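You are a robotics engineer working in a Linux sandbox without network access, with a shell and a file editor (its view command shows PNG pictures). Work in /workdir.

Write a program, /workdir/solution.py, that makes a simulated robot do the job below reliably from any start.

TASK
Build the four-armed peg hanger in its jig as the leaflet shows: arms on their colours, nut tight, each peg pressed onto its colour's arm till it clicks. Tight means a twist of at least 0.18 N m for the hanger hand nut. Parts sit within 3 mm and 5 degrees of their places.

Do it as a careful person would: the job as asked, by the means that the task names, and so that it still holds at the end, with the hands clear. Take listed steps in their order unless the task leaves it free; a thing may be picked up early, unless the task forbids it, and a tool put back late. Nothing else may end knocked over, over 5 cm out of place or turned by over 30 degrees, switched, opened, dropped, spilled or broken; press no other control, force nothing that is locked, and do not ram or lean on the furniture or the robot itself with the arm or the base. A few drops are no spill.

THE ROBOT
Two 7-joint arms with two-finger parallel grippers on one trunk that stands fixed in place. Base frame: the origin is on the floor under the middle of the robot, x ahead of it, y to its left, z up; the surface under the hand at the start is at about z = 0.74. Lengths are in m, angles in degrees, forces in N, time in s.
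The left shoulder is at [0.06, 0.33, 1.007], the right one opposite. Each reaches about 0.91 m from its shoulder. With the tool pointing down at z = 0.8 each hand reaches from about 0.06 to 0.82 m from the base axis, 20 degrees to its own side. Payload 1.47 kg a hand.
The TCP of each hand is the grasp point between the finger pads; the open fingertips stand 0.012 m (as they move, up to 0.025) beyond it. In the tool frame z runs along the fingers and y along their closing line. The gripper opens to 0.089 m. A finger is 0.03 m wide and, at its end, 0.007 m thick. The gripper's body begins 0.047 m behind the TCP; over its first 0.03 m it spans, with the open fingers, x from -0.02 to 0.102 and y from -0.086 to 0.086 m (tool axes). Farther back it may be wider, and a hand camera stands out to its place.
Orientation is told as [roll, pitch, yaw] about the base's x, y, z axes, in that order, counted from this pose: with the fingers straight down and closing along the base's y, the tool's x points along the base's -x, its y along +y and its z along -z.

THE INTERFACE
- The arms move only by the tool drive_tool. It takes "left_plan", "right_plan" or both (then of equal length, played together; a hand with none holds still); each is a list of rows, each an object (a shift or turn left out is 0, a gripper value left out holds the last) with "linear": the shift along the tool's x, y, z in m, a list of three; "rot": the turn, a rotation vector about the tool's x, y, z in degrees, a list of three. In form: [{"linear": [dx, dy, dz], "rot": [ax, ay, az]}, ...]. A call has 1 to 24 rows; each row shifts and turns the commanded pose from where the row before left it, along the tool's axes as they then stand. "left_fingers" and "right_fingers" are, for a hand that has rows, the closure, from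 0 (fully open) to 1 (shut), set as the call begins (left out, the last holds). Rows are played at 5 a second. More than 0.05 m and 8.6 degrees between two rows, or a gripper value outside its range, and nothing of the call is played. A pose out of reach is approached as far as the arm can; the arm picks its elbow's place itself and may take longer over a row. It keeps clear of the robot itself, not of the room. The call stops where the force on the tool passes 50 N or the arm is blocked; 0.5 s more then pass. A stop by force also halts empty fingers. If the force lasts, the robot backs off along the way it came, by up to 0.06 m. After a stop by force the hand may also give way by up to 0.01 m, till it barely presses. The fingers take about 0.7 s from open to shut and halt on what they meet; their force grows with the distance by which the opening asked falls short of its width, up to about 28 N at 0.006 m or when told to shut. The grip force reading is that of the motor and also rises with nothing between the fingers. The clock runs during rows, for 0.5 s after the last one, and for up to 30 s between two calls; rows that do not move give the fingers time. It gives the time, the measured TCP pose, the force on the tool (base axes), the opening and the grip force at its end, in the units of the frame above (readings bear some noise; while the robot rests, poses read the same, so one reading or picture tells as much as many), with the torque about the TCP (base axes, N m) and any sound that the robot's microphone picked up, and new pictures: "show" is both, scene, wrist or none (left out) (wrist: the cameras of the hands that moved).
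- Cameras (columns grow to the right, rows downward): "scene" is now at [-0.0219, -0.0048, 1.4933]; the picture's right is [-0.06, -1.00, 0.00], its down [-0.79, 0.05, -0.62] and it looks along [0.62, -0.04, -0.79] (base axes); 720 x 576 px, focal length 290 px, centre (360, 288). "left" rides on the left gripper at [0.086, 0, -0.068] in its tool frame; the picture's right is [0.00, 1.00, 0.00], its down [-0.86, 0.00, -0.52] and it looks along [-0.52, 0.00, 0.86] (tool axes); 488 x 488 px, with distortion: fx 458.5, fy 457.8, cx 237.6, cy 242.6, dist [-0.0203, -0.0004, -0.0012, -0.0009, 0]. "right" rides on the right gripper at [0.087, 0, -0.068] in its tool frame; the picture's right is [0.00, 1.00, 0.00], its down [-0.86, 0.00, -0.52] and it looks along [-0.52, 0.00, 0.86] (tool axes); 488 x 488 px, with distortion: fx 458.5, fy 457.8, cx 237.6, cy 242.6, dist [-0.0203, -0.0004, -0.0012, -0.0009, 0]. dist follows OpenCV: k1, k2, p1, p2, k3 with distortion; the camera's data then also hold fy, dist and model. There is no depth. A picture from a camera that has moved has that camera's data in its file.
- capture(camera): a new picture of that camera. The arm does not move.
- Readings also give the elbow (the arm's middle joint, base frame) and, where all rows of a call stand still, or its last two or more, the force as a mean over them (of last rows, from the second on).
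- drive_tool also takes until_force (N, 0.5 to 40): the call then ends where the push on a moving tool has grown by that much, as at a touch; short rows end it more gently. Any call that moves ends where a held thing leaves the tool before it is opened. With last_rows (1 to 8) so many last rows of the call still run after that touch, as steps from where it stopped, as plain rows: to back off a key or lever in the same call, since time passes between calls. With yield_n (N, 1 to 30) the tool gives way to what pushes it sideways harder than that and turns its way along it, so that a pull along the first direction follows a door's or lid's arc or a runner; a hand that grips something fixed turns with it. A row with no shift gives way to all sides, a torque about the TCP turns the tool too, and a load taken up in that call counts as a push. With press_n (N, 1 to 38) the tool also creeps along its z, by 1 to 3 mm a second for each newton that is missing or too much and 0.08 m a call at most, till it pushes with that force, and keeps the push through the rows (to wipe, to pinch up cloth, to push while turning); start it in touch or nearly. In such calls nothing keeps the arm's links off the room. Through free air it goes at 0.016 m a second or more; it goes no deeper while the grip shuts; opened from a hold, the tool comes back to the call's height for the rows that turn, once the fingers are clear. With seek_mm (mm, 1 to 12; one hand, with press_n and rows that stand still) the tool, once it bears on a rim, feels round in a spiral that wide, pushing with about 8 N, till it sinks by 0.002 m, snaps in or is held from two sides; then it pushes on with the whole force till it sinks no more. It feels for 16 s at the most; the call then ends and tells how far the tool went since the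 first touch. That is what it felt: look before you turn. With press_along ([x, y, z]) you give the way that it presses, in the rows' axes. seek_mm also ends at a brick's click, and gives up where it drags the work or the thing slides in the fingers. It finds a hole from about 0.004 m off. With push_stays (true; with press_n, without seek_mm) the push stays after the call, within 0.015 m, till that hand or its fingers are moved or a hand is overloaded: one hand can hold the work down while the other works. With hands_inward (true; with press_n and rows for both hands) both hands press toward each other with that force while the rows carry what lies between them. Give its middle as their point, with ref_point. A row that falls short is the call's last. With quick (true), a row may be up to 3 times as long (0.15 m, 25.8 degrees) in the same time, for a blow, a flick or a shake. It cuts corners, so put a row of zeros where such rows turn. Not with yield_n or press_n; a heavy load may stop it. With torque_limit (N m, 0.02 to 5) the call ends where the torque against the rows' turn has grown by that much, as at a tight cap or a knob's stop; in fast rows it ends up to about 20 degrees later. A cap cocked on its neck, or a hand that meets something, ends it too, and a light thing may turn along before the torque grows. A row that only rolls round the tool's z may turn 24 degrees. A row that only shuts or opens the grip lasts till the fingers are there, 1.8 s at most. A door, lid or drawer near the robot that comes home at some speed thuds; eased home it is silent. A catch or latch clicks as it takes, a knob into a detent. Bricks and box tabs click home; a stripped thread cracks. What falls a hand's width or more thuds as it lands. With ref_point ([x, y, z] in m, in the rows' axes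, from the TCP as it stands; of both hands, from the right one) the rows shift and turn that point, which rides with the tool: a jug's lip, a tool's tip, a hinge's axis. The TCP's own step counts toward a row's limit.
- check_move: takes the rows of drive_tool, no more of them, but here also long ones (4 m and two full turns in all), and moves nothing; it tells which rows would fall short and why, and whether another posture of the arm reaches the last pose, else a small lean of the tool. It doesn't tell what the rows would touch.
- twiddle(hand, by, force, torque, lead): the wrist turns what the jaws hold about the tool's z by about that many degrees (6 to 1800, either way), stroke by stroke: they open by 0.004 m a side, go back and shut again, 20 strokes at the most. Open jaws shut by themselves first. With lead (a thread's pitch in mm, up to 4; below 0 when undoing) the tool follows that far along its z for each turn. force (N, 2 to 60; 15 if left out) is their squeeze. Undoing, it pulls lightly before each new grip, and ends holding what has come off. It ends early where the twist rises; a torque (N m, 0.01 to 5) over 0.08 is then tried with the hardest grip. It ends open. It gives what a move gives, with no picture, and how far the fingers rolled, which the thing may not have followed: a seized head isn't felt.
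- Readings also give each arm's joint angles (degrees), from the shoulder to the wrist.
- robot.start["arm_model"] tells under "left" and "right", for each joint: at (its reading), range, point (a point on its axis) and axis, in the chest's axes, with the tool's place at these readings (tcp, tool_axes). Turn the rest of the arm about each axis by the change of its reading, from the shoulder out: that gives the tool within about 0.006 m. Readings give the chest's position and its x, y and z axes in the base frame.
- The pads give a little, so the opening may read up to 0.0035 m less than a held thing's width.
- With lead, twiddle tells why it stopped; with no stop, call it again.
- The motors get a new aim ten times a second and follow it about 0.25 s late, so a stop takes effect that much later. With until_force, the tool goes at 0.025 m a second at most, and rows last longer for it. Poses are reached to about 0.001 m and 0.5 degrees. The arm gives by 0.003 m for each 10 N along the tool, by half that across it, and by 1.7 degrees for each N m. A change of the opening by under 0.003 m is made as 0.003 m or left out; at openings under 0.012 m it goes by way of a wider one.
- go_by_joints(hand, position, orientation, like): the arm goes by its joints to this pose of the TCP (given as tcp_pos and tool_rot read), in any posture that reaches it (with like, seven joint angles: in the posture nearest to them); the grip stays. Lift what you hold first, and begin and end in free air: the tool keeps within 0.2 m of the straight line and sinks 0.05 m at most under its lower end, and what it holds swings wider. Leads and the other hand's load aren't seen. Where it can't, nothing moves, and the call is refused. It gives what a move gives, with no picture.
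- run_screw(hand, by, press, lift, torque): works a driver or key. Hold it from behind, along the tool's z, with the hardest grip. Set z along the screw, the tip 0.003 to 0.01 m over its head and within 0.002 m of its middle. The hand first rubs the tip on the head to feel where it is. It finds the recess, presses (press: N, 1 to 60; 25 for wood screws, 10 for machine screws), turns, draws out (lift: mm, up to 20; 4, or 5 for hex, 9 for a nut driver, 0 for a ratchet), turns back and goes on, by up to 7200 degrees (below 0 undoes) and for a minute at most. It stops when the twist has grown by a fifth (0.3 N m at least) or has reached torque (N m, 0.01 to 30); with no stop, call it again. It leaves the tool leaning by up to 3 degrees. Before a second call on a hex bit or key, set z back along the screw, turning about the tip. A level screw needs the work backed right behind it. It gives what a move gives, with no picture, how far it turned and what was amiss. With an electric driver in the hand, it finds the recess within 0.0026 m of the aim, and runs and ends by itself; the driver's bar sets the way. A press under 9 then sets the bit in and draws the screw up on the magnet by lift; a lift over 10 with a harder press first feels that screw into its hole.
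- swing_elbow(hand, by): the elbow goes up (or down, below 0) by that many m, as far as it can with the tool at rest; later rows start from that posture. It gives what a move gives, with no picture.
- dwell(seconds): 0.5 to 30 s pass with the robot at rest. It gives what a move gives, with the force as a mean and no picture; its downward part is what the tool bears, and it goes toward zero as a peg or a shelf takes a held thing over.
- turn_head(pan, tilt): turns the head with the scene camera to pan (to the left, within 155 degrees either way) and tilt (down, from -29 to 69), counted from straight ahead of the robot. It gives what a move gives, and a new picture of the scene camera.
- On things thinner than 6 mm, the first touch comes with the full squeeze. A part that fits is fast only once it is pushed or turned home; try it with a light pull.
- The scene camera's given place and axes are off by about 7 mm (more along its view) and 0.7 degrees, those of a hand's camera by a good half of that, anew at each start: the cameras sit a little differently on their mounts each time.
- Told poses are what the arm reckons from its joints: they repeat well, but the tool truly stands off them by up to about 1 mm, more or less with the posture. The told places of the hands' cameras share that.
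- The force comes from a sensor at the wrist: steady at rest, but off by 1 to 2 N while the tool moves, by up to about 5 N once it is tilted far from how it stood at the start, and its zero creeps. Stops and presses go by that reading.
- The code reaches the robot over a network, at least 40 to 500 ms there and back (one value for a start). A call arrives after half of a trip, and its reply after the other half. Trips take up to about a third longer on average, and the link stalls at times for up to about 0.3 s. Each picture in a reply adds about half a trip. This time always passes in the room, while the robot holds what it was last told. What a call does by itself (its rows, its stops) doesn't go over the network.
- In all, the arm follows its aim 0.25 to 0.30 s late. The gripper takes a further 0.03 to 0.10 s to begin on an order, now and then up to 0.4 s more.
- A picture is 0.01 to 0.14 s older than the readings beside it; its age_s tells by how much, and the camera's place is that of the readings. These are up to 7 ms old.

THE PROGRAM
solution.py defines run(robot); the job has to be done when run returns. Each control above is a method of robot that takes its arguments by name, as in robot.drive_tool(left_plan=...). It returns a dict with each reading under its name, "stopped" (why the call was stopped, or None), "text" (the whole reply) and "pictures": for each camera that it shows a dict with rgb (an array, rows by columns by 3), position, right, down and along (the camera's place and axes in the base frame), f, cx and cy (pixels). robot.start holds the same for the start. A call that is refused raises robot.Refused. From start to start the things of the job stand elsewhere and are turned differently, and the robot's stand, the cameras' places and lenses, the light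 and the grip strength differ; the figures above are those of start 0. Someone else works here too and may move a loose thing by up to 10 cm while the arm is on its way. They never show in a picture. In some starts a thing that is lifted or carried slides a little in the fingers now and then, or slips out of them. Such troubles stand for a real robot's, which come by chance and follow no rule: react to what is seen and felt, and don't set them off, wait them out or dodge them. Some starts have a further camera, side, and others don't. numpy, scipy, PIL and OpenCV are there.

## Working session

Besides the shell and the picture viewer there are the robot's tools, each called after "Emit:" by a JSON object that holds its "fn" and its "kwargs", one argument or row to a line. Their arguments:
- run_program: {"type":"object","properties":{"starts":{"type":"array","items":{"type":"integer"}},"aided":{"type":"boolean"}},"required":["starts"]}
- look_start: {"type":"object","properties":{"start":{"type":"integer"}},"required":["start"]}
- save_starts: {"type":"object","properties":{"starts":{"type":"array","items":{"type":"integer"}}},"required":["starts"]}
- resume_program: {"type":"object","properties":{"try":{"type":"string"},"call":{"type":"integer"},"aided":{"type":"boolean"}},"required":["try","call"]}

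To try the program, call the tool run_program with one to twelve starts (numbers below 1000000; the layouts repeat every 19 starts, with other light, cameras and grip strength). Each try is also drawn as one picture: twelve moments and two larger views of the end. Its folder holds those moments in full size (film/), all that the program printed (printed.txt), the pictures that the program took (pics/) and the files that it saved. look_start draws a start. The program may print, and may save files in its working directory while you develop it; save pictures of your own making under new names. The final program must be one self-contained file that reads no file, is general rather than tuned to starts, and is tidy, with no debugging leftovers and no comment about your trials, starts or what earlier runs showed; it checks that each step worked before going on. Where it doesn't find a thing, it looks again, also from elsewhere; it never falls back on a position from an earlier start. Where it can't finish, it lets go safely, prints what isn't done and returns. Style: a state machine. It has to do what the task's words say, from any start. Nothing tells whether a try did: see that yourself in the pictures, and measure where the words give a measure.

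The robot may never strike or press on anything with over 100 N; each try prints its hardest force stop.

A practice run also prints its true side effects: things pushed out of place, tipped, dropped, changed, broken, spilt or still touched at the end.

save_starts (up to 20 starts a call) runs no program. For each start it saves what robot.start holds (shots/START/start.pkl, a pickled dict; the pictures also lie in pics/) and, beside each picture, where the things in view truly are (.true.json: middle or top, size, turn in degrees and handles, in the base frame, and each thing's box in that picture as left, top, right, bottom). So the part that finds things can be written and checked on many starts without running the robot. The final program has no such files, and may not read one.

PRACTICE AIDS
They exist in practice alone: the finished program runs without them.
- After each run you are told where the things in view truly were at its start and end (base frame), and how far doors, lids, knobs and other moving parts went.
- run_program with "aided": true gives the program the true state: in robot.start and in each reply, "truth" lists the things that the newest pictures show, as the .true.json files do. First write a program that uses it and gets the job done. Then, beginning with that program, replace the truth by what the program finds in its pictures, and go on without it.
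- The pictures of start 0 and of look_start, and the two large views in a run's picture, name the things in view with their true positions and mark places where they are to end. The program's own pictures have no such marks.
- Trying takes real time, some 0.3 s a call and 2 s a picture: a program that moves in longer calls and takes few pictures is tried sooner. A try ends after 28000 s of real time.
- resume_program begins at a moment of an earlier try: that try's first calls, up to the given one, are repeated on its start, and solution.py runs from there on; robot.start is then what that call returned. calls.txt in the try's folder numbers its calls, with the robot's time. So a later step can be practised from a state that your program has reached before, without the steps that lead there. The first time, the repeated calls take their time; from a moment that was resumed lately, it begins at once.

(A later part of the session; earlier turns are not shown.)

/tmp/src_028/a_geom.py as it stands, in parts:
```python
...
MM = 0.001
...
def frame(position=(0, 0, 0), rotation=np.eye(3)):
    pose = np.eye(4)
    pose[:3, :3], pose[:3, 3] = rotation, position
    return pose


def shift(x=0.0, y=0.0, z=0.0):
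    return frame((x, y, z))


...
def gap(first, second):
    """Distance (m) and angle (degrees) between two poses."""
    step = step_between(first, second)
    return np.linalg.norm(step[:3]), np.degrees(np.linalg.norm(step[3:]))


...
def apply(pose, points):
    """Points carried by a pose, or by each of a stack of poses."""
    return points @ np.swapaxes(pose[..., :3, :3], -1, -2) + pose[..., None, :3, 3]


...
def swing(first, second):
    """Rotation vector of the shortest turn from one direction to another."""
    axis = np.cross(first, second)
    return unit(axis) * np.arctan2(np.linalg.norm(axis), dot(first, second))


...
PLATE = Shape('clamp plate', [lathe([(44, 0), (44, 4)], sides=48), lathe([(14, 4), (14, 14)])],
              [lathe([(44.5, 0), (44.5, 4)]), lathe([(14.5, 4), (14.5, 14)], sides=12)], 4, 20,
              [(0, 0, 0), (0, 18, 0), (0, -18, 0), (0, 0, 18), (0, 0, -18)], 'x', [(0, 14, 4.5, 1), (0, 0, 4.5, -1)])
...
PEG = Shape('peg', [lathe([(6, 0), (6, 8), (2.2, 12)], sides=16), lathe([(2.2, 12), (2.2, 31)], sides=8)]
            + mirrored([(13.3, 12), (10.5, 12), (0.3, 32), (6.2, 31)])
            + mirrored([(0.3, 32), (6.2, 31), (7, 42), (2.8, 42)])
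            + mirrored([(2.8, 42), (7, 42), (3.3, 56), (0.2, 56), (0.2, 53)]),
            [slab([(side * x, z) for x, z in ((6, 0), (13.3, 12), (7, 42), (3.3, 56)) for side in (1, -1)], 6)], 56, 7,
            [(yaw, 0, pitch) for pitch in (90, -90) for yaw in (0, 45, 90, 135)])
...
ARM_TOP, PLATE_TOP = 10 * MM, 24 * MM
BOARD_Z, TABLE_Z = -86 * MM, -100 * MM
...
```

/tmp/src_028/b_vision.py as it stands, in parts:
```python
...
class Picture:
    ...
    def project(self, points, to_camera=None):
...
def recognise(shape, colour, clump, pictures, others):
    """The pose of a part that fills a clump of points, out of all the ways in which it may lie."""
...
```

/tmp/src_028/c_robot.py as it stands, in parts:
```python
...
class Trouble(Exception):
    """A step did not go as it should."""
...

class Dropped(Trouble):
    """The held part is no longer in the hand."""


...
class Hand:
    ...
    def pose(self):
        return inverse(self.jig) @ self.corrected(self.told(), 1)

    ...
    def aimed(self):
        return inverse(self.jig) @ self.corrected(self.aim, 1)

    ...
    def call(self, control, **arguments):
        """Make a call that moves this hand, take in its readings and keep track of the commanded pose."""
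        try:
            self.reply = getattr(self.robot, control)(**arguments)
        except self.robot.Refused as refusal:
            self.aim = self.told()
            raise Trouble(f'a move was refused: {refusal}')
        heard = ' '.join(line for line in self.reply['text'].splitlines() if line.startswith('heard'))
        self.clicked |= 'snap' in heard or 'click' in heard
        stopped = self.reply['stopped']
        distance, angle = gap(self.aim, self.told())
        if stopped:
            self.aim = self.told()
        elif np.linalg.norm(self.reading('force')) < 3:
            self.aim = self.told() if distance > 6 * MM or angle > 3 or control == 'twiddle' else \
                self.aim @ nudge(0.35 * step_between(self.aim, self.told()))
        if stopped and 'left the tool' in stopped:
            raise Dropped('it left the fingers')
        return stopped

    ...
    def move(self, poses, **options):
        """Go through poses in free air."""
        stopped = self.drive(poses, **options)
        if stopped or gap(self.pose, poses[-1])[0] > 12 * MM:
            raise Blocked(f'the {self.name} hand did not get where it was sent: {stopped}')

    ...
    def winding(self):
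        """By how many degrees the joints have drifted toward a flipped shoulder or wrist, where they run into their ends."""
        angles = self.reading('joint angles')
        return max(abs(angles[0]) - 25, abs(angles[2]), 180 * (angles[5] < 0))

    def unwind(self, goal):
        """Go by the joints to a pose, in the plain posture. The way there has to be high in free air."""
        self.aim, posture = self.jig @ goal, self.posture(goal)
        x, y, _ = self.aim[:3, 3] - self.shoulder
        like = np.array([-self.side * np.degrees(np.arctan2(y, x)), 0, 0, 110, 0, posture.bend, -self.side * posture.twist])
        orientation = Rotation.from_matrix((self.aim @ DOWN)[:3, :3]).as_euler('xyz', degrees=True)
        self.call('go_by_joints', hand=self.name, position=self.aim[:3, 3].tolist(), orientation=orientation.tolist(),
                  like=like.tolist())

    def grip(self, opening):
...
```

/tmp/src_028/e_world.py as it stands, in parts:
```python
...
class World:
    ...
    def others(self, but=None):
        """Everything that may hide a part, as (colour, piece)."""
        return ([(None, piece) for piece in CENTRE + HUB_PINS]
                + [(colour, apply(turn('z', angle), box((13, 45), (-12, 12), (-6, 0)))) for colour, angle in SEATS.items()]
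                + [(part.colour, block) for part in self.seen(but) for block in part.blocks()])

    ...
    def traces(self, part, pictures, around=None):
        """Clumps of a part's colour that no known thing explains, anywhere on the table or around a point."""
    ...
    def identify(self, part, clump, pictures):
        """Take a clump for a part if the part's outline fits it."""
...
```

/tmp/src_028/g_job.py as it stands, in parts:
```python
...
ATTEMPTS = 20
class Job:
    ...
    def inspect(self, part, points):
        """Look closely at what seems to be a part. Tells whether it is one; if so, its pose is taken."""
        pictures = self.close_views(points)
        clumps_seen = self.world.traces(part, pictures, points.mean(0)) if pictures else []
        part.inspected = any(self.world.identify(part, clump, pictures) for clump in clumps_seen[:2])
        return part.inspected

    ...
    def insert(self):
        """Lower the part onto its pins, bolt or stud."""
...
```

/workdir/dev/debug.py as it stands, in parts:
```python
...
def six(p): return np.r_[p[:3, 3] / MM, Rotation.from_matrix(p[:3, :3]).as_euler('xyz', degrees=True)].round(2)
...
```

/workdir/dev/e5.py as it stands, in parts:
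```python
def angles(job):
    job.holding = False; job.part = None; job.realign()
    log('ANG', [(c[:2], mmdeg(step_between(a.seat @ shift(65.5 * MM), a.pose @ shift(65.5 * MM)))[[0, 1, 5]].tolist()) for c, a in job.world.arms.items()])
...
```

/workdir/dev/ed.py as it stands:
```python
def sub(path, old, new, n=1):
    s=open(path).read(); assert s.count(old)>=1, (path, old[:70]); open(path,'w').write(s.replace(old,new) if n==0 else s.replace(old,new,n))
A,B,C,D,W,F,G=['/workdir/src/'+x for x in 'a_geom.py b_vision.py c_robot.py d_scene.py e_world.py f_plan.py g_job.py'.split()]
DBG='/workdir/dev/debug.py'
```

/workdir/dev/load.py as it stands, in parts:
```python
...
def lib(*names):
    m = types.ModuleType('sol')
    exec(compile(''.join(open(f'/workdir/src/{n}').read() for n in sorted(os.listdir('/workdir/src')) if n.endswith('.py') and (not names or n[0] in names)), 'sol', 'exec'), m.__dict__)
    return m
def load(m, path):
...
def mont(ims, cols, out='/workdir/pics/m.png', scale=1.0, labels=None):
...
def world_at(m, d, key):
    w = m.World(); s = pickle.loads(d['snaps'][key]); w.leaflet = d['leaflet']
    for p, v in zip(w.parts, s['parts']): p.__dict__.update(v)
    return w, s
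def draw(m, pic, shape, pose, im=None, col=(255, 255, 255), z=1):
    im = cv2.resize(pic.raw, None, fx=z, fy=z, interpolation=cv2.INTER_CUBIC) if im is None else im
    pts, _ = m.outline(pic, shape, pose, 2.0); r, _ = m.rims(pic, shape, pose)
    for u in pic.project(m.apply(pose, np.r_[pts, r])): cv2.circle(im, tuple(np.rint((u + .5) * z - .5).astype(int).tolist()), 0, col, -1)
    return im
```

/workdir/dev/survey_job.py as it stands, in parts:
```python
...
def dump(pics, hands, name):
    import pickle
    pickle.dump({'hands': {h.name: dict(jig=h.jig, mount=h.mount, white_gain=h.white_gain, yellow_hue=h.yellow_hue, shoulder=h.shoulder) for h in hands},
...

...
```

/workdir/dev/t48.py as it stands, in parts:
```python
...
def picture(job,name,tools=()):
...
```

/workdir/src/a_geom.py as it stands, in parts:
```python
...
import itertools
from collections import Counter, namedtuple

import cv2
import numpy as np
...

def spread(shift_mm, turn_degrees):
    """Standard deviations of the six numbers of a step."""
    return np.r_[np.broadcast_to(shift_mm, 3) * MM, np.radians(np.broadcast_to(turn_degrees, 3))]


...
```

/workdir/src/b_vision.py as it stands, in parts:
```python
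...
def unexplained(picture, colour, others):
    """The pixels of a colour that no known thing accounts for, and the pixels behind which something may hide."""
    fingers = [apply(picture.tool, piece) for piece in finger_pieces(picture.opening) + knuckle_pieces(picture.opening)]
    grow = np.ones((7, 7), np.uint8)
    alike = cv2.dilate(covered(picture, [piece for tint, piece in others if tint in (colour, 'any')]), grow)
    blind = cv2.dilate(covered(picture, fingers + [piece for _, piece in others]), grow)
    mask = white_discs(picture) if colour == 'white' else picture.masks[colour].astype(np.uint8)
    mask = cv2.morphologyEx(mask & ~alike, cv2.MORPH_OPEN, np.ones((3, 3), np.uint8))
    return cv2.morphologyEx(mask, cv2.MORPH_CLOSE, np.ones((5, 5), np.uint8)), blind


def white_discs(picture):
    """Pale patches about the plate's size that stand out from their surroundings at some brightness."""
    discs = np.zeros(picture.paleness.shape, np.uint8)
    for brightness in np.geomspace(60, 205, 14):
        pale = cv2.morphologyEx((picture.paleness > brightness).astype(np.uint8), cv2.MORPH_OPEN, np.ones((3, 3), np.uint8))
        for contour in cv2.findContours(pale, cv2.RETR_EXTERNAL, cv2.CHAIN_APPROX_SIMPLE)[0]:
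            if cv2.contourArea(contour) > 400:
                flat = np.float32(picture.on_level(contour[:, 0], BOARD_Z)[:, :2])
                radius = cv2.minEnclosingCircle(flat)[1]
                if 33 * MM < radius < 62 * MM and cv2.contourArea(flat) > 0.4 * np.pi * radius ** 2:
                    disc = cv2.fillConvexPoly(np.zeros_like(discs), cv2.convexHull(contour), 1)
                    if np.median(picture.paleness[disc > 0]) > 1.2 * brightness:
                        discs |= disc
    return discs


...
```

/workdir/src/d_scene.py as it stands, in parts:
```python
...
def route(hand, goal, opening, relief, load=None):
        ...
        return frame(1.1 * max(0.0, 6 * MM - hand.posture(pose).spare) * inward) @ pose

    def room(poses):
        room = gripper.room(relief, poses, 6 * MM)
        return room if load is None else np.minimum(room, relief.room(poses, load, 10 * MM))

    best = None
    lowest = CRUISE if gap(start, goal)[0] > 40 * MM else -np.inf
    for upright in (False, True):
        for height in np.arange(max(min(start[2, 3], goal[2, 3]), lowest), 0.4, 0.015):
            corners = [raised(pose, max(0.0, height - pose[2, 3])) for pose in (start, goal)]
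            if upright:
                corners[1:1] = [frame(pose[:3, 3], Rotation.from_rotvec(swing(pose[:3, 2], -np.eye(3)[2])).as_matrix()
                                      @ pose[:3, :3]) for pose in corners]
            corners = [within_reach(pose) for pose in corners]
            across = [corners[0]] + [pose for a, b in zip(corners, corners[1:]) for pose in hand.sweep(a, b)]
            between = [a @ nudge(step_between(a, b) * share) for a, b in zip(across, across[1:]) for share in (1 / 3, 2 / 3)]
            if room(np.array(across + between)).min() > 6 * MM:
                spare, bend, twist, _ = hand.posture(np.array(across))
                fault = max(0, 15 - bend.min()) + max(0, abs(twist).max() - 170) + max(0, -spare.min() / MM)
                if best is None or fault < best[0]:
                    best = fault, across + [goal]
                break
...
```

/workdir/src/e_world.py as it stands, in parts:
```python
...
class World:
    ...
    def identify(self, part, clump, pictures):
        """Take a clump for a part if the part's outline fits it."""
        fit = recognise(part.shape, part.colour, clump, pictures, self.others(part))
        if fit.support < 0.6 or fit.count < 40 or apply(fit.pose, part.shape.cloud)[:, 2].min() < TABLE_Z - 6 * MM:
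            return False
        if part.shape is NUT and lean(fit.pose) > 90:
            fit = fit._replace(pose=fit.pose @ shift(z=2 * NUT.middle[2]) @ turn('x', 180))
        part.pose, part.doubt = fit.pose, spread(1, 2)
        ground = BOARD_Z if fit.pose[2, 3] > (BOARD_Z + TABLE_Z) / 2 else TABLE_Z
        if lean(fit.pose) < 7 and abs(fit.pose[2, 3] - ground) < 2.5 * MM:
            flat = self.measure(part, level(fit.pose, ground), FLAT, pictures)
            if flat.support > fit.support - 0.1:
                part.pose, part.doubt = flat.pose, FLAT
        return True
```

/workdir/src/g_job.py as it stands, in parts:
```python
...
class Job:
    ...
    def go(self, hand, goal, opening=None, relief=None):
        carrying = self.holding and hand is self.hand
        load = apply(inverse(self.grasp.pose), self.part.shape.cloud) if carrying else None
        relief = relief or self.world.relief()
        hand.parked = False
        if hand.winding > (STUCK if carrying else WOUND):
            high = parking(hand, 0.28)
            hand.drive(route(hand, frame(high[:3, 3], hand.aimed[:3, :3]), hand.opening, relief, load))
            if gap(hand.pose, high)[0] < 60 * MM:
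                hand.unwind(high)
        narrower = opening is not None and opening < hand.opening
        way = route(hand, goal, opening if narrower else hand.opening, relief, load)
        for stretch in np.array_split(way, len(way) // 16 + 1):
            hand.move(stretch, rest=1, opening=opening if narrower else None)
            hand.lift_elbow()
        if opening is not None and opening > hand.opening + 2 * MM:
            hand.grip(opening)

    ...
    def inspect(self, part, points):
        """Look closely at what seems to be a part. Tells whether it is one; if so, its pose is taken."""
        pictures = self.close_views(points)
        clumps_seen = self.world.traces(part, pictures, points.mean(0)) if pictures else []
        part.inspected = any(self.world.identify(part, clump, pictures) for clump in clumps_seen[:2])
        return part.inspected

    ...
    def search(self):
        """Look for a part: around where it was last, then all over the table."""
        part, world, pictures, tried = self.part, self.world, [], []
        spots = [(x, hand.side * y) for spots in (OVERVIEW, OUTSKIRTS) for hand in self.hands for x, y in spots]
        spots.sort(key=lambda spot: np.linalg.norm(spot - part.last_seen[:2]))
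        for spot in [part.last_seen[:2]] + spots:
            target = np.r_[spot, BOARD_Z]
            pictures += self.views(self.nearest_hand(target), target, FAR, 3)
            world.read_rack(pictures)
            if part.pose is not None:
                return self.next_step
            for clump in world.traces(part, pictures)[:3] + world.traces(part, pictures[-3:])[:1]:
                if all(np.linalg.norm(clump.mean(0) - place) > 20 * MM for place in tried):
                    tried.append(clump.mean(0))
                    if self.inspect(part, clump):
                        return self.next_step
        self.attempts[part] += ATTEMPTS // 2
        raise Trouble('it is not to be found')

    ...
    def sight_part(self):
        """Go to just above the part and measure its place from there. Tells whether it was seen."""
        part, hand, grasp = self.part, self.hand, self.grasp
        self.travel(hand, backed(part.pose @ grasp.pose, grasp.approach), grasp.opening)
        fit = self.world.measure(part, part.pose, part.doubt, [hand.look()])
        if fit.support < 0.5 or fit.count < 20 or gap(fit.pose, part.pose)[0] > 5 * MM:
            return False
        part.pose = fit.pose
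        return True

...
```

```bash
cd /workdir && grep -h "go_by_joints" runs/02[3-8]*/log.txt | sed 's/F \[.*//' | cut -c1-200 | head -30; grep -c "go_by_joints" runs/02[3-8]*/log.txt | grep -v ":0"
```

```text
    #282 t474.5 r go_by_joints osition=[ 0.4  -0.28  1.08] ntation=[  9.2   6.4 -71.2] like=[   8.5    0.     0.   101.7    0.    74.9 -107.2] [0.3998, -0.2789, 1.0777]  
    #14 t27.5 r go_by_joints osition=[ 0.37 -0.31  1.08] ntation=[  0.    -0.   179.72] like=[  4.54   0.     0.   110.     0.    84.68   4.82] [0.3687, -0.3057, 1.0802]  
    #254 t434.6 r go_by_joints osition=[ 0.37 -0.31  1.08] ntation=[   0.      0.   -179.94] like=[  3.73   0.     0.   110.     0.    84.37   3.66] [0.3702, -0.3102, 1.0786]  
    #25 t55.6 r go_by_joints osition=[ 0.37 -0.31  1.08] ntation=[  0.     0.   179.61] like=[  3.07   0.     0.   110.     0.    84.56   3.46] [0.3679, -0.3142, 1.0797]  
    #44 t103.6 l go_by_joints osition=[0.37 0.25 1.08] ntation=[  0.     0.   179.61] like=[ 14.98   0.     0.   110.     0.    83.8   14.59] [0.3719, 0.2463, 1.08]  
    #165 t374.1 r go_by_joints osition=[ 0.37 -0.31  1.08] ntation=[  0.    -0.   179.95] like=[  3.77   0.     0.   110.     0.    84.43   3.82] [0.37, -0.3097, 1.079]  
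    #539 t1087.7 l go_by_joints osition=[0.37 0.2  1.08] ntation=[  0.     0.   179.94] like=[ 22.71   0.     0.   110.     0.    82.97  22.65] [0.3701, 0.2003, 1.0789]  
    #668 t1395.1 l go_by_joints osition=[0.37 0.2  1.08] ntation=[  0.     0.   179.94] like=[ 22.71   0.     0.   110.     0.    82.97  22.65] [0.3701, 0.1999, 1.0795]  
    #27 t50.3 r go_by_joints osition=[ 0.37 -0.31  1.08] ntation=[  0.    -0.   179.96] like=[  3.66   0.     0.   110.     0.    84.47   3.7 ] [0.3699, -0.3099, 1.0794]  
    #119 t225.0 l go_by_joints osition=[0.37 0.25 1.08] ntation=[  0.    -0.   179.87] like=[ 14.44   0.     0.   110.     0.    83.87  14.31] [0.3703, 0.25, 1.0792]  
    #14 t28.1 r go_by_joints osition=[ 0.37 -0.36  1.08] ntation=[  0.     0.   179.97] like=[ -5.58   0.     0.   110.     0.    84.52  -5.55] [0.3699, -0.3605, 1.0804]  
    #28 t49.8 r go_by_joints osition=[ 0.37 -0.36  1.08] ntation=[   0.      0.   -179.87] like=[ -6.22   0.     0.   110.     0.    84.26  -6.35] [0.3704, -0.3632, 1.0789]  
    #362 t635.5 l go_by_joints osition=[0.37 0.2  1.08] ntation=[   0.   -0. -180.] like=[ 22.68   0.     0.   110.     0.    82.89  22.68] [0.3702, 0.2011, 1.0787]  
    #494 t839.5 r go_by_joints osition=[ 0.37 -0.31  1.08] ntation=[  0.    -0.   179.96] like=[  3.7    0.     0.   110.     0.    84.46   3.74] [0.3702, -0.31, 1.0795]  
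    #30 t54.9 r go_by_joints osition=[ 0.37 -0.36  1.08] ntation=[   0.     -0.   -179.68] like=[ -5.37   0.     0.   110.     0.    84.4   -5.69] [0.3718, -0.3593, 1.0801]  
    #352 t628.2 r go_by_joints osition=[ 0.37 -0.36  1.08] ntation=[   0.     -0.   -179.99] like=[ -5.64   0.     0.   110.     0.    84.49  -5.65] [0.3697, -0.3608, 1.0803]  
    #948 t2112.7 r go_by_joints osition=[ 0.37 -0.36  1.08] ntation=[   0.     -0.   -179.99] like=[ -5.64   0.     0.   110.     0.    84.49  -5.65] [0.3704, -0.361, 1.0794]  
    #45 t75.9 l go_by_joints osition=[0.37 0.26 1.08] ntation=[  0.    -0.   179.64] like=[ 13.47   0.     0.   110.     0.    83.96  13.11] [0.3722, 0.2558, 1.0799]  
    #638 t1139.7 l go_by_joints osition=[0.37 0.25 1.08] ntation=[  0.    0.  179.9] like=[ 14.52   0.     0.   110.     0.    83.77  14.42] [0.37, 0.2497, 1.0786]  
    #30 t58.0 r go_by_joints osition=[ 0.37 -0.36  1.08] ntation=[   0.     -0.   -179.62] like=[ -5.43   0.     0.   110.     0.    84.14  -5.81] [0.3717, -0.3598, 1.0783]  
    #676 t1345.3 l go_by_joints osition=[0.37 0.2  1.08] ntation=[  0.     0.   179.88] like=[ 22.75   0.     0.   110.     0.    82.97  22.63] [0.3708, 0.1998, 1.0797]  
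    #693 t1385.7 r go_by_joints osition=[ 0.37 -0.36  1.08] ntation=[   0.    -0.  -179.8] like=[ -5.64   0.     0.   110.     0.    84.19  -5.85] [0.3717, -0.3602, 1.0785]  
    #1034 t2100.3 l go_by_joints osition=[0.37 0.2  1.08] ntation=[  0.     0.   179.88] like=[ 22.75   0.     0.   110.     0.    82.97  22.63] [0.371, 0.1995, 1.0794]  
    #1047 t2133.9 r go_by_joints osition=[ 0.37 -0.36  1.08] ntation=[   0.    -0.  -179.8] like=[ -5.64   0.     0.   110.     0.    84.19  -5.85] [0.3712, -0.3608, 1.0785]  
    #12 t26.5 r go_by_joints osition=[ 0.37 -0.36  1.08] ntation=[   0.      0.   -179.56] like=[ -5.78   0.     0.   110.     0.    84.38  -6.22] [0.3726, -0.362, 1.08]  
    #307 t636.7 r go_by_joints osition=[ 0.37 -0.36  1.08] ntation=[   0.     -0.   -179.94] like=[ -5.65   0.     0.   110.     0.    84.3   -5.71] [0.3702, -0.3606, 1.0788]  
    #716 t1413.5 r go_by_joints osition=[ 0.37 -0.36  1.08] ntation=[   0.     -0.   -179.94] like=[ -5.65   0.     0.   110.     0.    84.3   -5.71] [0.3699, -0.3605, 1.0792]  
    #984 t1999.8 r go_by_joints osition=[ 0.37 -0.36  1.08] ntation=[   0.     -0.   -179.94] like=[ -5.65   0.     0.   110.     0.    84.3   -5.71] [0.3703, -0.3613, 1.0786]  
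    #1025 t2096.4 r go_by_joints osition=[ 0.37 -0.36  1.08] ntation=[   0.     -0.   -179.94] like=[ -5.65   0.     0.   110.     0.    84.3   -5.71] [0.3704, -0.3603, 1.0787]  
    #1353 t2810.7 r go_by_joints osition=[ 0.37 -0.36  1.08] ntation=[   0.     -0.   -179.94] like=[ -5.65   0.     0.   110.     0.    84.3   -5.71] [0.3709, -0.3603, 1.0785]  
runs/024_start83/log.txt:1
runs/026_start100/log.txt:2
runs/026_start102/log.txt:3
runs/026_start103/log.txt:2
runs/026_start108/log.txt:2
runs/026_start109/log.txt:1
runs/026_start111/log.txt:2
runs/026_start113/log.txt:1
runs/026_start95/log.txt:3
runs/026_start97/log.txt:1
runs/027_start97/log.txt:1
runs/028_start114/log.txt:5
runs/028_start115/log.txt:7
runs/028_start116/log.txt:3
runs/028_start118/log.txt:3
runs/028_start121/log.txt:4
runs/028_start123/log.txt:2
runs/028_start127/log.txt:3
runs/028_start132/log.txt:1
```

```bash
cd /workdir && X=028_start118; sed -n 1235,1269p runs/$X/log.txt | sed 's/F \[[^]]*\] T \[[^]]*\]//' | cut -c1-190; grep -n "^ *8[78][0-9]\b" runs/$X/calls.txt | cut -c1-200 | head -5; python3 - <<'E'
import pickle
d=pickle.load(open('/workdir/runs/028_start118/dump.pkl','rb'))
for k in sorted(d['snaps']):
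    if 860<k[0]<890 or k[0]>904:
        s=pickle.loads(d['snaps'][k]); r=s['hands']['left']['reply']; print(k, r['left_joint angles'], r['left_tool_rot'])
import glob
s=pickle.load(open(sorted(glob.glob('/workdir/shots/*/start.pkl'))[0],'rb')); print(s['arm_model']['left']['range'])
E
```

```text
   measure yellow peg pics [228] sup 0.93 n 127 pose [-119.35 -184.77  -85.95   -0.15    0.03   -2.34] step [ 0.65  0.23  0.05 -0.15  0.03 -2.34]
    #852 t1775.8 l 2  [0.4784, -0.1661, 0.8284]   w 0.0261 0.0 
    #853 t1777.1 l 2  [0.4785, -0.1649, 0.8288]   w 0.0261 0.0 
    #854 t1779.2 l 6 l_force=5 [0.4868, -0.1656, 0.8081]   w 0.0261 0.0 
    #855 t1780.7 l 2 fingers=1.0 [0.4871, -0.166, 0.8076]   w 0.012 27.7 
    #856 t1782.2 l 3 l_force=12 [0.487, -0.1659, 0.822]   w 0.012 28.3 
    #857 t1783.5 l 2  [0.4877, -0.1656, 0.8421]   w 0.012 27.8 
   pic 229 #858 off [-0.72 -0.52 -0.11] J [25.3, 40.7, 36.1, 92.4, -54.5, 50.5, -95.7]
   measure yellow peg pics [229] sup 0.79 n 45 pose [-118.81 -185.12  -51.54   -0.17    0.06   -2.3 ] step [ 0.04 -0.07 -0.04 -0.02  0.07 -0.  ]
   measure yellow peg pics [229] sup 0.93 n 52 pose [-117.88 -185.19  -52.11   -0.16   -3.4    -2.31] step [ 1.56 -0.1  -0.07 -0.02 -3.38  0.02]
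  grasp left [  -4.82    0.08   54.55 -179.98   22.29  180.  ] askew False w 0.012 0.026 cpu 0.2
STATE deliver #858 yellow peg
    #859 t1787.9 l 14  [0.6724, 0.1123, 0.9181]   w 0.012 27.9 
   pic 230 #860 off [-0.31 -0.06  0.32] J [5.2, 34.6, 27.9, 84.4, -41.9, 63.0, -90.3]
   measure yellow peg pics [230] sup 0.75 n 43 pose [64.73 97.35 24.93  0.   -0.17 42.77] step [-0.   -0.03 -0.   -0.02  0.01  0.01]
   measure yellow peg pics [230] sup 0.85 n 46 pose [65.98 98.5  23.79 -0.02 -3.56 42.78] step [ 0.97 -0.02  0.8  -0.01 -3.38 -0.01]
   measure yellow arm pics [230] sup 0.98 n 98 pose [64.03 61.28 -0.01 -0.   -0.   42.09] step [ 0.88 -0.98 -0.   -0.   -0.   -0.92]
  grasp left [  -4.82    0.11   54.55 -179.96   22.3  -179.99] askew False w 0.012 0.026 cpu 0.1
STATE insert #860 yellow peg
    #861 t1789.8 l 2  [0.6907, 0.0935, 0.9121]   w 0.012 28.4 
    #862 t1791.1 l 2  [0.6909, 0.0939, 0.9118]   w 0.012 28.4 
    #863 t1792.4 l 2  [0.691, 0.0938, 0.9121]   w 0.012 27.6 
    #864 t1794.2 l 7 l_force=4 [0.6914, 0.093, 0.9097]   w 0.012 28.2 stopped in row 5 (left hand): TOUCH
STATE press_home #864 yellow peg
  short [ 0.5  -0.8   6.53  0.   -0.27  0.18] seat [82.96 78.37 10.    0.    0.   42.09]
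    #865 t1795.8 l 3  [0.6915, 0.0928, 0.9082] [0.0, -22.5, 42.2]  w 0.012 28.5 
    #866 t1797.4 l 3  [0.6915, 0.0929, 0.9075] [-0.2, -22.6, 42.2]  w 0.012 27.9 
    #867 t1798.9 l 3  [0.6915, 0.0927, 0.907] [-0.3, -22.7, 42.3]  w 0.012 28.1 
    #868 t1800.4 l 3  [0.6914, 0.0925, 0.907] [-0.4, -22.9, 41.9]  w 0.012 27.9 
    #869 t1801.9 l 3  [0.6919, 0.0924, 0.9068] [-0.1, -22.6, 42.2]  w 0.012 27.9 
    #870 t1803.4 l 3  [0.6918, 0.0926, 0.9053] [-0.4, -22.7, 42.2]  w 0.012 28.5 
    #871 t1804.9 l 3  [0.6916, 0.0926, 0.9049] [-0.6, -22.9, 42.4]  w 0.012 27.5 
    #872 t1806.4 l 3  [0.6918, 0.0928, 0.9016] [-0.4, -22.8, 42.3]  w 0.012 28.1 heard: snap
    #873 t1808.5 l 6  [0.6921, 0.0926, 0.9017]   w 0.012 27.8 
  let go yellow peg [ 0.76 -1.75 -1.46 -0.18 -0.27  0.1 ] True
870:870 1803.4 s drive_tool
871:871 1804.9 s drive_tool
872:872 1806.4 s drive_tool
873:873 1808.5 s drive_tool
874:874 1810.0 s drive_tool
(864, 'press_home') [8.7, 40.4, 26.8, 76.4, -43.0, 65.2, -90.9] [0.0, -22.6, 42.1]
(876, 'next_step') [9.8, 37.4, 27.6, 75.6, -41.2, 68.6, -91.5] [-0.2, -22.6, 42.1]
(876, 'pick') [9.8, 37.4, 27.6, 75.6, -41.2, 68.6, -91.5] [-0.2, -22.6, 42.1]
(876, 'plan') [9.8, 37.4, 27.6, 75.6, -41.2, 68.6, -91.5] [-0.2, -22.6, 42.1]
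(886, 'deliver') [-48.3, 51.4, 65.8, 130.5, 22.1, -10.5, -82.8] [-0.1, 50.1, 127.6]
(886, 'set_down') [-48.3, 51.4, 65.8, 130.5, 22.1, -10.5, -82.8] [-0.1, 50.1, 127.6]
(887, 'deliver') [-154.5, 67.8, 145.0, 157.0, 6.5, 51.6, -54.5] [0.0, 49.9, 127.7]
(887, 'recover') [-154.5, 67.8, 145.0, 157.0, 6.5, 51.6, -54.5] [0.0, 49.9, 127.7]
(887, 'set_down') [-154.5, 67.8, 145.0, 157.0, 6.5, 51.6, -54.5] [0.0, 49.9, 127.7]
(888, 'deliver') [-154.4, 67.6, 144.8, 156.8, 6.4, 51.6, -54.7] [0.0, 49.9, 127.7]
(888, 'recover') [-154.4, 67.6, 144.8, 156.8, 6.4, 51.6, -54.7] [0.0, 49.9, 127.7]
(888, 'set_down') [-154.4, 67.6, 144.8, 156.8, 6.4, 51.6, -54.7] [0.0, 49.9, 127.7]
(889, 'deliver') [-154.8, 68.2, 144.6, 157.3, 6.2, 51.8, -54.8] [0.0, 49.9, 127.7]
(889, 'recover') [-154.8, 68.2, 144.6, 157.3, 6.2, 51.8, -54.8] [0.0, 49.9, 127.7]
(889, 'set_down') [-154.8, 68.2, 144.6, 157.3, 6.2, 51.8, -54.8] [0.0, 49.9, 127.7]
(905, 'give_up') [-154.3, 68.1, 144.4, 157.1, 5.9, 51.7, -54.5] [0.0, 49.9, 127.7]
(910, 'withdraw') [-139.4, 83.1, 136.4, 154.4, -18.6, 58.5, -33.8] [0.0, 49.7, 128.1]
[[-175.0, 175.0], [-116.0, 118.0], [-175.0, 175.0], [-3.0, 181.0], [-175.0, 175.0], [-95.0, 178.0], [-175.0, 175.0]]
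```

```bash
cd /workdir && for X in 028_start121 028_start114; do echo $X; grep "STATE\|TROUBLE\|DROP\|recognise" runs/$X/log.txt | sed 's/  */ /g' | cut -c1-140 | awk '/FORCED DROP white/{f=1} f' | head -24; done
```

```text
028_start121
FORCED DROP white clamp plate [ 2.39 22.71 37.12 0.04 0.01 -142.12]
STATE recover #374 white clamp plate
STATE next_step #376 white clamp plate
STATE search #376 white clamp plate
TROUBLE Trouble it is not to be found
STATE recover #513 white clamp plate
STATE take_stock #513 white clamp plate
 recognise white clamp plate pics [140, 147, 146, 141] clump 79 [-26. 56. 22.] sup 0.10 n 28 pose [-27.69 50.79 15.37 -12.91 14.05 81.47]
 recognise orange nut pics [142, 144, 145, 143] clump 440 [ -28. -375. -76.] sup 1.00 n 175 pose [ -28.27 -374.44 -85.9 -0.93 -0.66 21.59]
STATE next_step #548 white clamp plate
STATE search #548 white clamp plate
TROUBLE Trouble it is not to be found
STATE give_up #675 white clamp plate
STATE withdraw #675 white clamp plate
028_start114
FORCED DROP white clamp plate [ 49.95 125.75 33.69 0.26 0.07 -0.96]
STATE recover #251 white clamp plate
STATE next_step #253 white clamp plate
STATE search #253 white clamp plate
 recognise white clamp plate pics [75, 76, 77] clump 4769 [ 68. 110. -72.] sup 0.93 n 279 pose [ 63.31 125.16 -54.96 -45.38 -0.84 56.89]
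STATE next_step #280 white clamp plate
STATE check_arms #280 white clamp plate
STATE examine #289 white clamp plate
TROUBLE Lost it is not where it was
STATE recover #297 white clamp plate
STATE next_step #298 white clamp plate
STATE search #298 white clamp plate
 recognise white clamp plate pics [107, 108, 109] clump 1227 [ 49. 132. -72.] sup 1.00 n 245 pose [ 63.32 124.87 -54.85 -9.31 44.64 134.6 ]
STATE next_step #360 white clamp plate
STATE check_arms #360 white clamp plate
STATE examine #369 white clamp plate
TROUBLE Lost it is not where it was
STATE recover #376 white clamp plate
STATE next_step #377 white clamp plate
STATE search #377 white clamp plate
 recognise white clamp plate pics [136, 137, 138] clump 4917 [ 59. 133. -70.] sup 0.96 n 280 pose [ 63.57 125.04 -54.85 -44.79 -8.31 49.47]
STATE next_step #433 white clamp plate
STATE check_arms #433 white clamp plate
STATE examine #442 white clamp plate
```

```bash
cd /workdir && X=028_start115; grep "STATE\|TROUBLE\|DROP\|recognise\|  way\|  grasp\|measure" runs/$X/log.txt | sed 's/  */ /g' | cut -c1-150 | awk '/FORCED DROP blue peg/{f=1} f' | grep -v "STATE \(next_step\|recover\)" | head -34
```

```text
FORCED DROP blue peg [-61.71 121.15 16.78 -0.1 -0.03 -38.23]
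STATE search #619 blue peg
 recognise blue peg pics [125, 126, 127] clump 1443 [-89. 157. -73.] sup 0.85 n 253 pose [-63.24 156.64 -78.64 90.09 -1.14 -93.38]
STATE plan #633 blue peg
 grasp left [ 0. -0. 55.92 180. 0. -0. ] askew False w 0.012 0.026 cpu 0.0
STATE pick #633 blue peg
 measure blue peg pics [128] sup 0.97 n 99 pose [-120.73 300.85 -85.97 -0.14 -0.05 1.58] step [-0.73 -0.15 0.03 -0.14 -0.05 1.58]
 measure blue peg pics [129] sup 0.90 n 37 pose [-120.25 300.73 -52.11 -0.03 -0.21 1.72] step [-0.08 -0.1 -0.16 -0. 0.12 -0.01]
 measure blue peg pics [129] sup 0.90 n 37 pose [-119.91 300.75 -51.8 -0.02 -0.5 1.73] step [ 0.06 -0.09 -0.47 0.01 0.41 -0.02]
 grasp left [ -0.07 -0.1 55.63 -180. 0.1 -0.01] askew False w 0.012 0.026 cpu 0.2
STATE deliver #644 blue peg
 measure blue peg pics [130] sup 0.95 n 36 pose [-96.32 64.41 25.59 -0.49 -0.16 -46.25] step [-0.01 0.02 -0.07 0. 0.11 -0.01]
 measure blue peg pics [130] sup 0.93 n 38 pose [-96.16 64.25 25.73 -0.49 -0.31 -46.25] step [ 0.12 0.01 -0.21 0.01 0.26 -0.01]
 measure blue arm pics [130] sup 1.00 n 85 pose [-60.89 63.35 -0.02 -0. 0. 133.19] step [-0.01 -0.91 -0. -0. 0. -0.41]
 grasp left [ -0.03 -0.08 55.56 -180. 0.2 -0.02] askew False w 0.012 0.026 cpu 0.1
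STATE insert #646 blue peg
STATE press_home #652 blue peg
STATE plan #662 blue peg
 grasp right [ 0. 24.48 10.46 -0. -50. 90. ] askew False w 0.026 0.04 cpu 0.5
STATE pick #662 blue peg
 measure blue peg pics [131] sup 0.62 n 99 pose [-62.74 157.04 -78.46 90.16 -0.64 -93.36] step [-0.42 0.19 -0.47 0.08 0.02 -0.5 ]
 measure blue peg pics [132] sup 0.75 n 160 pose [-62.96 156.76 -44.21 90.3 -0.79 -94.01] step [-0.04 0.33 -0.15 -0.32 -0.06 0.43]
 measure blue peg pics [132] sup 0.83 n 177 pose [-63.19 156.74 -42.46 89.91 -0.84 -94.12] step [ 1.29 0.32 -1.51 -0.35 0.33 0.54]
 grasp right [ 0.24 23.93 10.83 0.83 -49.9 89.34] askew False w 0.026 0.04 cpu 0.2
STATE deliver #678 blue peg
 grasp right [ 0.24 23.93 10.83 0.83 -49.9 89.34] askew False w 0.026 0.04 cpu 0.0
STATE set_down #678 blue peg
 measure blue peg pics [133] sup 0.82 n 172 pose [ 73.59 -324.29 -57.74 90.01 -0.37 149.43] step [-0.09 0.01 -0.14 -0.22 -0.03 0.36]
 measure blue peg pics [133] sup 0.86 n 185 pose [ 73.72 -324.02 -57.63 85.89 -0.37 149.5 ] step [ 0.54 -0.05 -1.75 -0.22 4.08 0.28]
STATE examine #689 blue peg
 recognise blue peg pics [134, 135, 136] clump 1430 [ 89. -302. -76.] sup 0.56 n 185 pose [ 76.1 -325.36 -78.45 90.02 -0.68 149.97]
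TROUBLE Lost it is not where it was
STATE search #698 blue peg
 recognise blue peg pics [140, 141, 142] clump 1487 [ 89. -302. -75.] sup 0.53 n 194 pose [ 76.01 -325.43 -79.15 89.85 1.57 149.63]
```

```bash
cd /workdir && cat > dev/t60.py <<'E'
import sys; sys.path.insert(0,'dev')
from load import *
m=lib()
def pics_of(run, idx):
    d=pickle.load(open(f'runs/{run}/dump.pkl','rb')); d2=dict(d); d2['pics']=[d['pics'][i] for i in idx]
    pickle.dump(dict(hands=d['hands'],pics=d2['pics']),open('/tmp/_p.pkl','wb'))
    return load(m,'/tmp/_p.pkl')[1], d
def pose_of(s): return m.frame(np.array(s[:3])/1e3, Rotation.from_euler('xyz',s[3:],degrees=True).as_matrix())
def crop(pic, im, point, r=90, z=1):
    u=np.rint(pic.project(point[None])[0]*z).astype(int); r*=z
    im=np.pad(im,((r,r),(r,r),(0,0))); return im[u[1]:u[1]+2*r,u[0]:u[0]+2*r]
if __name__=='__main__':
    ims=[]
    P,d=pics_of('028_start115',[134,135,136]); pose=pose_of([76.1,-325.36,-78.45,90.02,-0.68,149.97])
    for p in P: ims.append(crop(p,draw(m,p,m.PEG,pose,z=2),m.apply(pose,m.PEG.middle[None])[0],90,2))
    P,d=pics_of('028_start121',[140,147,146])
    for p in P: ims.append(cv2.resize(crop(p,p.raw,np.array([-0.01,0.03,0.]),120),(360,360)))
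    d=pickle.load(open('runs/028_start114/dump.pkl','rb')); idx=[i for i,p in enumerate(d['pics']) if p['tag']=='examine' and 289<p['call']<298]; print(idx)
    P,d=pics_of('028_start114',idx)
    for p in P: ims.append(cv2.resize(p.raw,(360,360)))
    mont(ims,3)
E
python3 dev/t60.py
```

```text
[80, 81, 82]
```

View /workdir/pics/m.png

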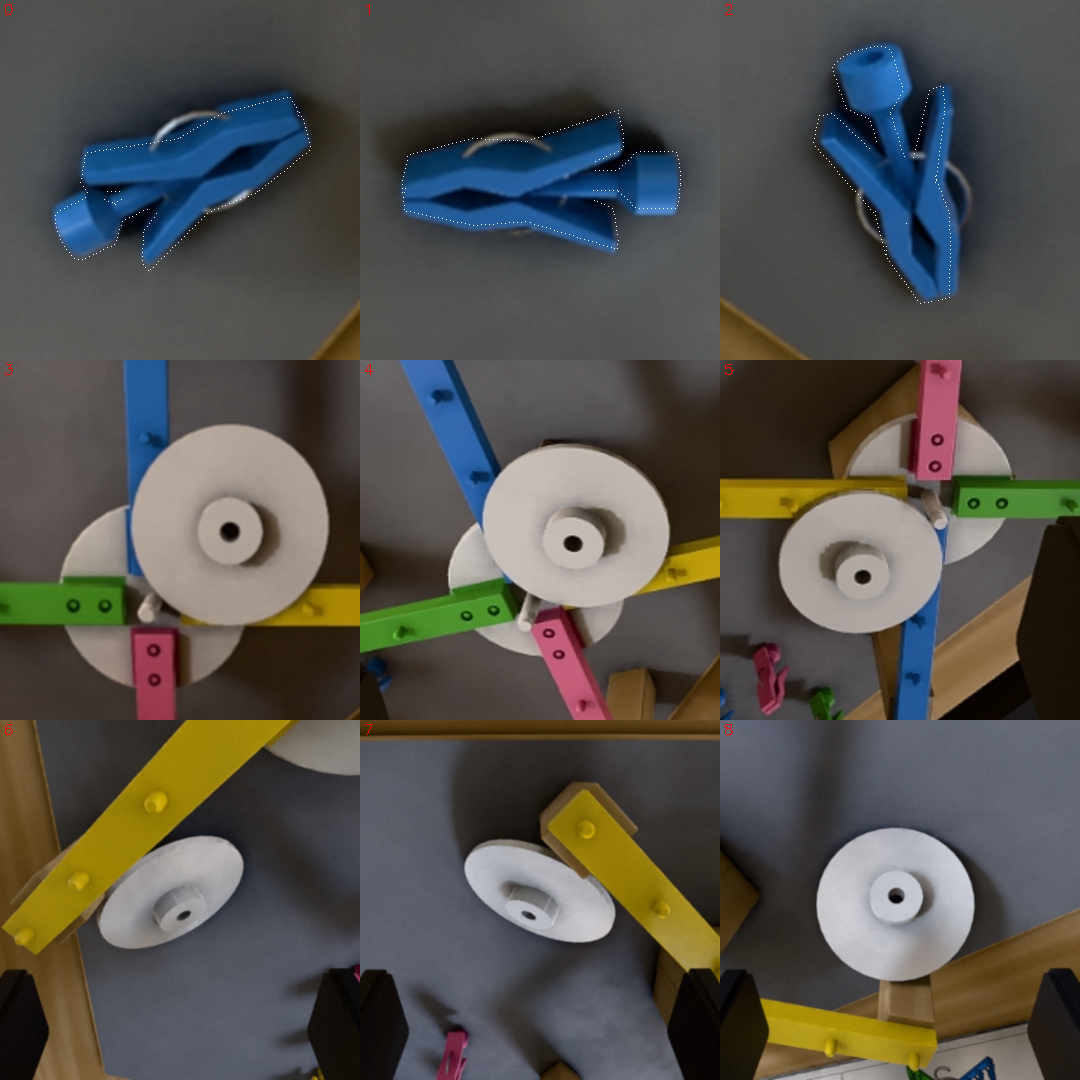

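```bash
cd /workdir && grep -H "recognise" runs/02[0-8]*/log.txt | awk '{for(i=1;i<=NF;i++) if($i=="sup") s=$(i+1); if (s>0.4 && s<0.68) print}' | sed 's/  */ /g; s/runs.//; s/.log.txt: recognise//; s/pics \[[^]]*\]//' | cut -c1-135 | awk '!/028_start115/ || c++<3' | head -40
```

```text
022_start75 yellow peg  clump 408 [ 54. 60. -76.] sup 0.62 n 148 pose [ 48.15 76.44 -78.82 -89.69 -0.19 -163.7 ]
022_start75 yellow peg  clump 407 [ 54. 61. -76.] sup 0.61 n 140 pose [ 48.25 76.33 -78.89 -90.31 -0.13 -163.35]
023_start80 pink peg  clump 549 [ 73. -85. -69.] sup 0.42 n 74 pose [ 71.32 -87.56 -85.07 -4.08 4.44 -33.47]
023_start80 pink peg  clump 630 [ 83. -74. -71.] sup 0.67 n 108 pose [ 68.43 -91.2 -77.35 91.98 -1.75 141.17]
023_start90 pink peg  clump 1377 [ 115. -350. -76.] sup 0.64 n 219 pose [ 116.79 -376.15 -78.4 -90.22 -0.77 6.07]
023_start90 pink peg  clump 1375 [ 115. -353. -76.] sup 0.67 n 230 pose [ 116.41 -379.18 -78.51 -90.33 0. 4.78]
026_start109 pink peg  clump 1567 [ 129. -158. -72.] sup 0.49 n 148 pose [ 151.96 -163.68 -71.57 87.5 80.56 -109.16]
026_start113 blue peg  clump 12 [220. 110. -60.] sup 0.41 n 62 pose [237.78 111.73 -84.26 24.49 -5.71 -64.51]
026_start95 pink peg  clump 662 [-54. 41. -78.] sup 0.64 n 129 pose [ -26.5 32.91 -78.5 90.8 1.61 -112.04]
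026_start95 yellow peg  clump 153 [53. 80. 17.] sup 0.44 n 66 pose [ 18.65 43.28 14.58 -175.65 79.56 -127.09]
026_start95 pink peg  clump 633 [ 26. -56. 37.] sup 0.55 n 102 pose [ 30.38 -57.88 9.91 -0.99 0.3 -32.71]
026_start95 pink peg  clump 925 [ 26. -56. 36.] sup 0.46 n 87 pose [ 32.08 -60.43 9.71 -2.35 -2.63 -31.05]
026_start95 pink peg  clump 752 [ 24. -51. 34.] sup 0.58 n 96 pose [ 31.75 -54.14 9.78 -1.04 -0.89 -34.81]
026_start95 pink peg  clump 261 [ 27. -50. 35.] sup 0.56 n 89 pose [ 30.22 -57.75 10.26 -3.35 -1.19 -39.02]
026_start95 pink peg  clump 310 [ 31. -53. 37.] sup 0.66 n 105 pose [ 30.41 -59.08 10.6 -3.47 -1.87 -39.13]
026_start95 pink peg  clump 801 [ 28. -56. 34.] sup 0.48 n 95 pose [ 30.95 -55.93 9.98 -1.15 -0.09 -34.84]
026_start95 pink peg  clump 1181 [ 29. -58. 42.] sup 0.41 n 67 pose [ 28.41 -55.33 10.05 -1.61 2.76 -35.25]
026_start95 pink peg  clump 471 [ 39. -65. 50.] sup 0.49 n 87 pose [ 26.05 -51.52 43.19 20.6 -74.04 122.27]
026_start95 pink peg  clump 324 [ 65. -78. -39.] sup 0.51 n 105 pose [ 84.12 -95.51 -35.75 -80.37 83.74 61.81]
028_start115 blue peg  clump 1430 [ 89. -302. -76.] sup 0.56 n 185 pose [ 76.1 -325.36 -78.45 90.02 -0.68 149.97]
028_start115 blue peg  clump 1487 [ 89. -302. -75.] sup 0.53 n 194 pose [ 76.01 -325.43 -79.15 89.85 1.57 149.63]
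028_start115 blue peg  clump 1499 [ 89. -302. -75.] sup 0.57 n 187 pose [ 76.29 -325.16 -78.16 90.48 -2.41 149.86]
```

```bash
cd /workdir && cat > /tmp/e1.py <<'E'
import sys; sys.path.insert(0,'/workdir/dev')
from ed import *
sub(A,'''def spread(shift_mm''','''def upright(tool):
    """A tool's pose with the fingers swung straight down."""
    return frame(tool[:3, 3], Rotation.from_rotvec(swing(tool[:3, 2], -np.eye(3)[2])).as_matrix() @ tool[:3, :3])


def spread(shift_mm''')
sub(D,'''    for upright in (False, True):''','''    for straightened in (False, True):''')
sub(D,'''            if upright:
                corners[1:1] = [frame(pose[:3, 3], Rotation.from_rotvec(swing(pose[:3, 2], -np.eye(3)[2])).as_matrix()
                                      @ pose[:3, :3]) for pose in corners]
''','''            if straightened:
                corners[1:1] = [upright(pose) for pose in corners]
''')
sub(C,'''        return max(abs(angles[0]) - 25, abs(angles[2]), 180 * (angles[5] < 0))''',
'''        return max(abs(angles[0]) - 25, abs(angles[2]), 180 * (angles[5] < 0 and abs(angles[4]) > 70))''')
sub(C,'''        self.call('go_by_joints', hand=self.name, position=self.aim[:3, 3].tolist(), orientation=orientation.tolist(),
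                  like=like.tolist())
''','''        with suppress(Refused):
            self.call('go_by_joints', hand=self.name, position=self.aim[:3, 3].tolist(), orientation=orientation.tolist(),
                      like=like.tolist())
''')
sub(C,'''            raise Trouble(f'a move was refused: {refusal}')''','''            raise Refused(f'a move was refused: {refusal}')''')
sub(C,'''class Dropped(Trouble):''','''class Refused(Trouble):
    """The robot would not make a move."""


class Dropped(Trouble):''')
sub(A,'''from collections import Counter, namedtuple
''','''from collections import Counter, namedtuple
from contextlib import suppress
''')
sub(G,'''frame(high[:3, 3], hand.aimed[:3, :3])''','''frame(high[:3, 3], upright(hand.aimed)[:3, :3])''')
sub(B,'''    mask = white_discs(picture) if colour == 'white' else picture.masks[colour].astype(np.uint8)
''','''    mask = white_discs(picture, alike) if colour == 'white' else picture.masks[colour].astype(np.uint8)
''')
sub(B,'''def white_discs(picture):
    """Pale patches about the plate's size that stand out from their surroundings at some brightness."""''',
'''def white_discs(picture, known):
    """Pale patches, outside the known pixels, that are about the plate's size and stand out at some brightness."""''')
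sub(B,'''        pale = cv2.morphologyEx((picture.paleness > brightness).astype(np.uint8), cv2.MORPH_OPEN, np.ones((3, 3), np.uint8))
        for contour''','''        pale = cv2.morphologyEx((picture.paleness > brightness) & ~known, cv2.MORPH_OPEN, np.ones((3, 3), np.uint8))
        for contour''')
sub(G,'''        clumps_seen = self.world.traces(part, pictures, points.mean(0)) if pictures else []
        part.inspected = any(self.world.identify(part, clump, pictures) for clump in clumps_seen[:2])
''','''        candidates = self.world.traces(part, pictures, points.mean(0))[:2] + [points] if pictures else []
        part.inspected = any(self.world.identify(part, clump, pictures) for clump in candidates)
''')
sub(G,'''        self.attempts[part] += ATTEMPTS // 2
        raise Trouble('it is not to be found')''','''        if part is world.plate and self.inspect(part, raised_points):
            return self.next_step
        self.attempts[part] += ATTEMPTS // 2
        raise Trouble('it is not to be found')'''.replace('raised_points','apply(shift(z=ARM_TOP), PLATE.cloud)'))
sub(G,'''        """Look for a part: around where it was last, then all over the table."""''','''        """Look for a part: around where it was last, then all over the table. The plate is hard to tell from the hub."""''')
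sub(W,'''        if fit.support < 0.6 or fit.count < 40 or apply(fit.pose, part.shape.cloud)[:, 2].min() < TABLE_Z - 6 * MM:
''','''        sunk = apply(fit.pose, part.shape.cloud)[:, 2].min() < TABLE_Z - 6 * MM
        if sunk or fit.count < 40 or fit.support < (0.6 if fit.count < 160 else 0.48):
''')
sub(G,'''        if fit.support < 0.5 or fit.count < 20 or gap(fit.pose, part.pose)[0] > 5 * MM:''',
'''        if fit.count < 20 or fit.support < (0.5 if fit.count < 70 else 0.4) or gap(fit.pose, part.pose)[0] > 5 * MM:''')
E
python3 /tmp/e1.py && cat > dev/t61.py <<'E'
import sys; sys.path.insert(0,'dev')
from t60 import *
def snap_before(d,call): return max(k for k in d['snaps'] if k[0]<=call)
def trial(run,idx,partname,around=None,clump=None):
    P,d=pics_of(run,idx); w,s=world_at(m,d,snap_before(d,d['pics'][idx[0]]['call'])); part=w.parts[s['part']]; part.pose=None
    cl=w.traces(part,P,around); print(run,part,[(len(c),(c.mean(0)*1e3).round()) for c in cl])
    for c in cl[:2]+([clump] if clump is not None else []):
        f=m.recognise(part.shape,part.colour,c,P,w.others(part)); print('   ',round(f.support,2),f.count,six(f.pose))
d=pickle.load(open('runs/028_start121/dump.pkl','rb')); idx=[i for i,p in enumerate(d['pics']) if p['call']>376][:3]
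trial('028_start121',idx,'plate',clump=m.apply(m.shift(z=0.01),m.PLATE.cloud))
trial('028_start114',[80,81,82],'plate',np.array([0.063,0.125,-0.055]),m.apply(pose_of([63.31,125.16,-54.96,-45.38,-0.84,56.89]),m.PLATE.cloud))
# false positive test: bare hub with arms, seat as the clump
for run in ('028_start116','028_start123','028_start127','026_start100'):
    d=pickle.load(open(f'runs/{run}/dump.pkl','rb')); idx=[i for i,p in enumerate(d['pics']) if p['tag']=='check_arms'][:2]
    if idx: trial(run,idx,'plate',clump=m.apply(m.shift(z=0.01),m.PLATE.cloud))
E
python3 dev/t61.py
```

```text
028_start121 white clamp plate [(732, array([-19.,  27., -72.], dtype=float32)), (237, array([ 3., 67., 16.], dtype=float32))]
    0.4 30 [ -7.9   13.04 -69.83 164.36 -20.09 162.31]
    0.85 169 [ 1.19 51.53 10.08  4.34 -0.43 -5.29]
    0.33 13 [  0.52   1.89   7.5   24.83  -0.45 -38.57]
028_start114 white clamp plate []
    1.0 409 [ 63.65 125.31 -54.09 -45.19  -0.44  57.41]
028_start116 pink arm [(636, array([ 79., -80.,  13.], dtype=float32))]
    0.72 141 [  59.49  -64.53    7.41 -127.6     0.17  -45.05]
    0.58 94 [ 30.52 -30.72  -0.25  -4.69  -0.14 -44.98]
028_start123 pink arm [(638, array([ 79., -81.,  13.], dtype=float32))]
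    1.0 195 [ 62.33 -62.48   0.19  -1.92  -0.17 -44.84]
    0.55 95 [ 23.16 -23.57  11.93 178.14   1.49 -44.45]
028_start127 pink arm [(814, array([ 74., -81.,  15.], dtype=float32)), (555, array([112., -74., -71.], dtype=float32))]
    0.69 129 [  58.57  -66.9     9.76 -125.84   -0.17  -45.18]
    0.52 42 [ 85.65 -41.33 -69.44 -90.19   0.64 134.66]
    0.64 113 [ 20.15 -22.25  12.08 169.82  -2.02 -45.23]
```

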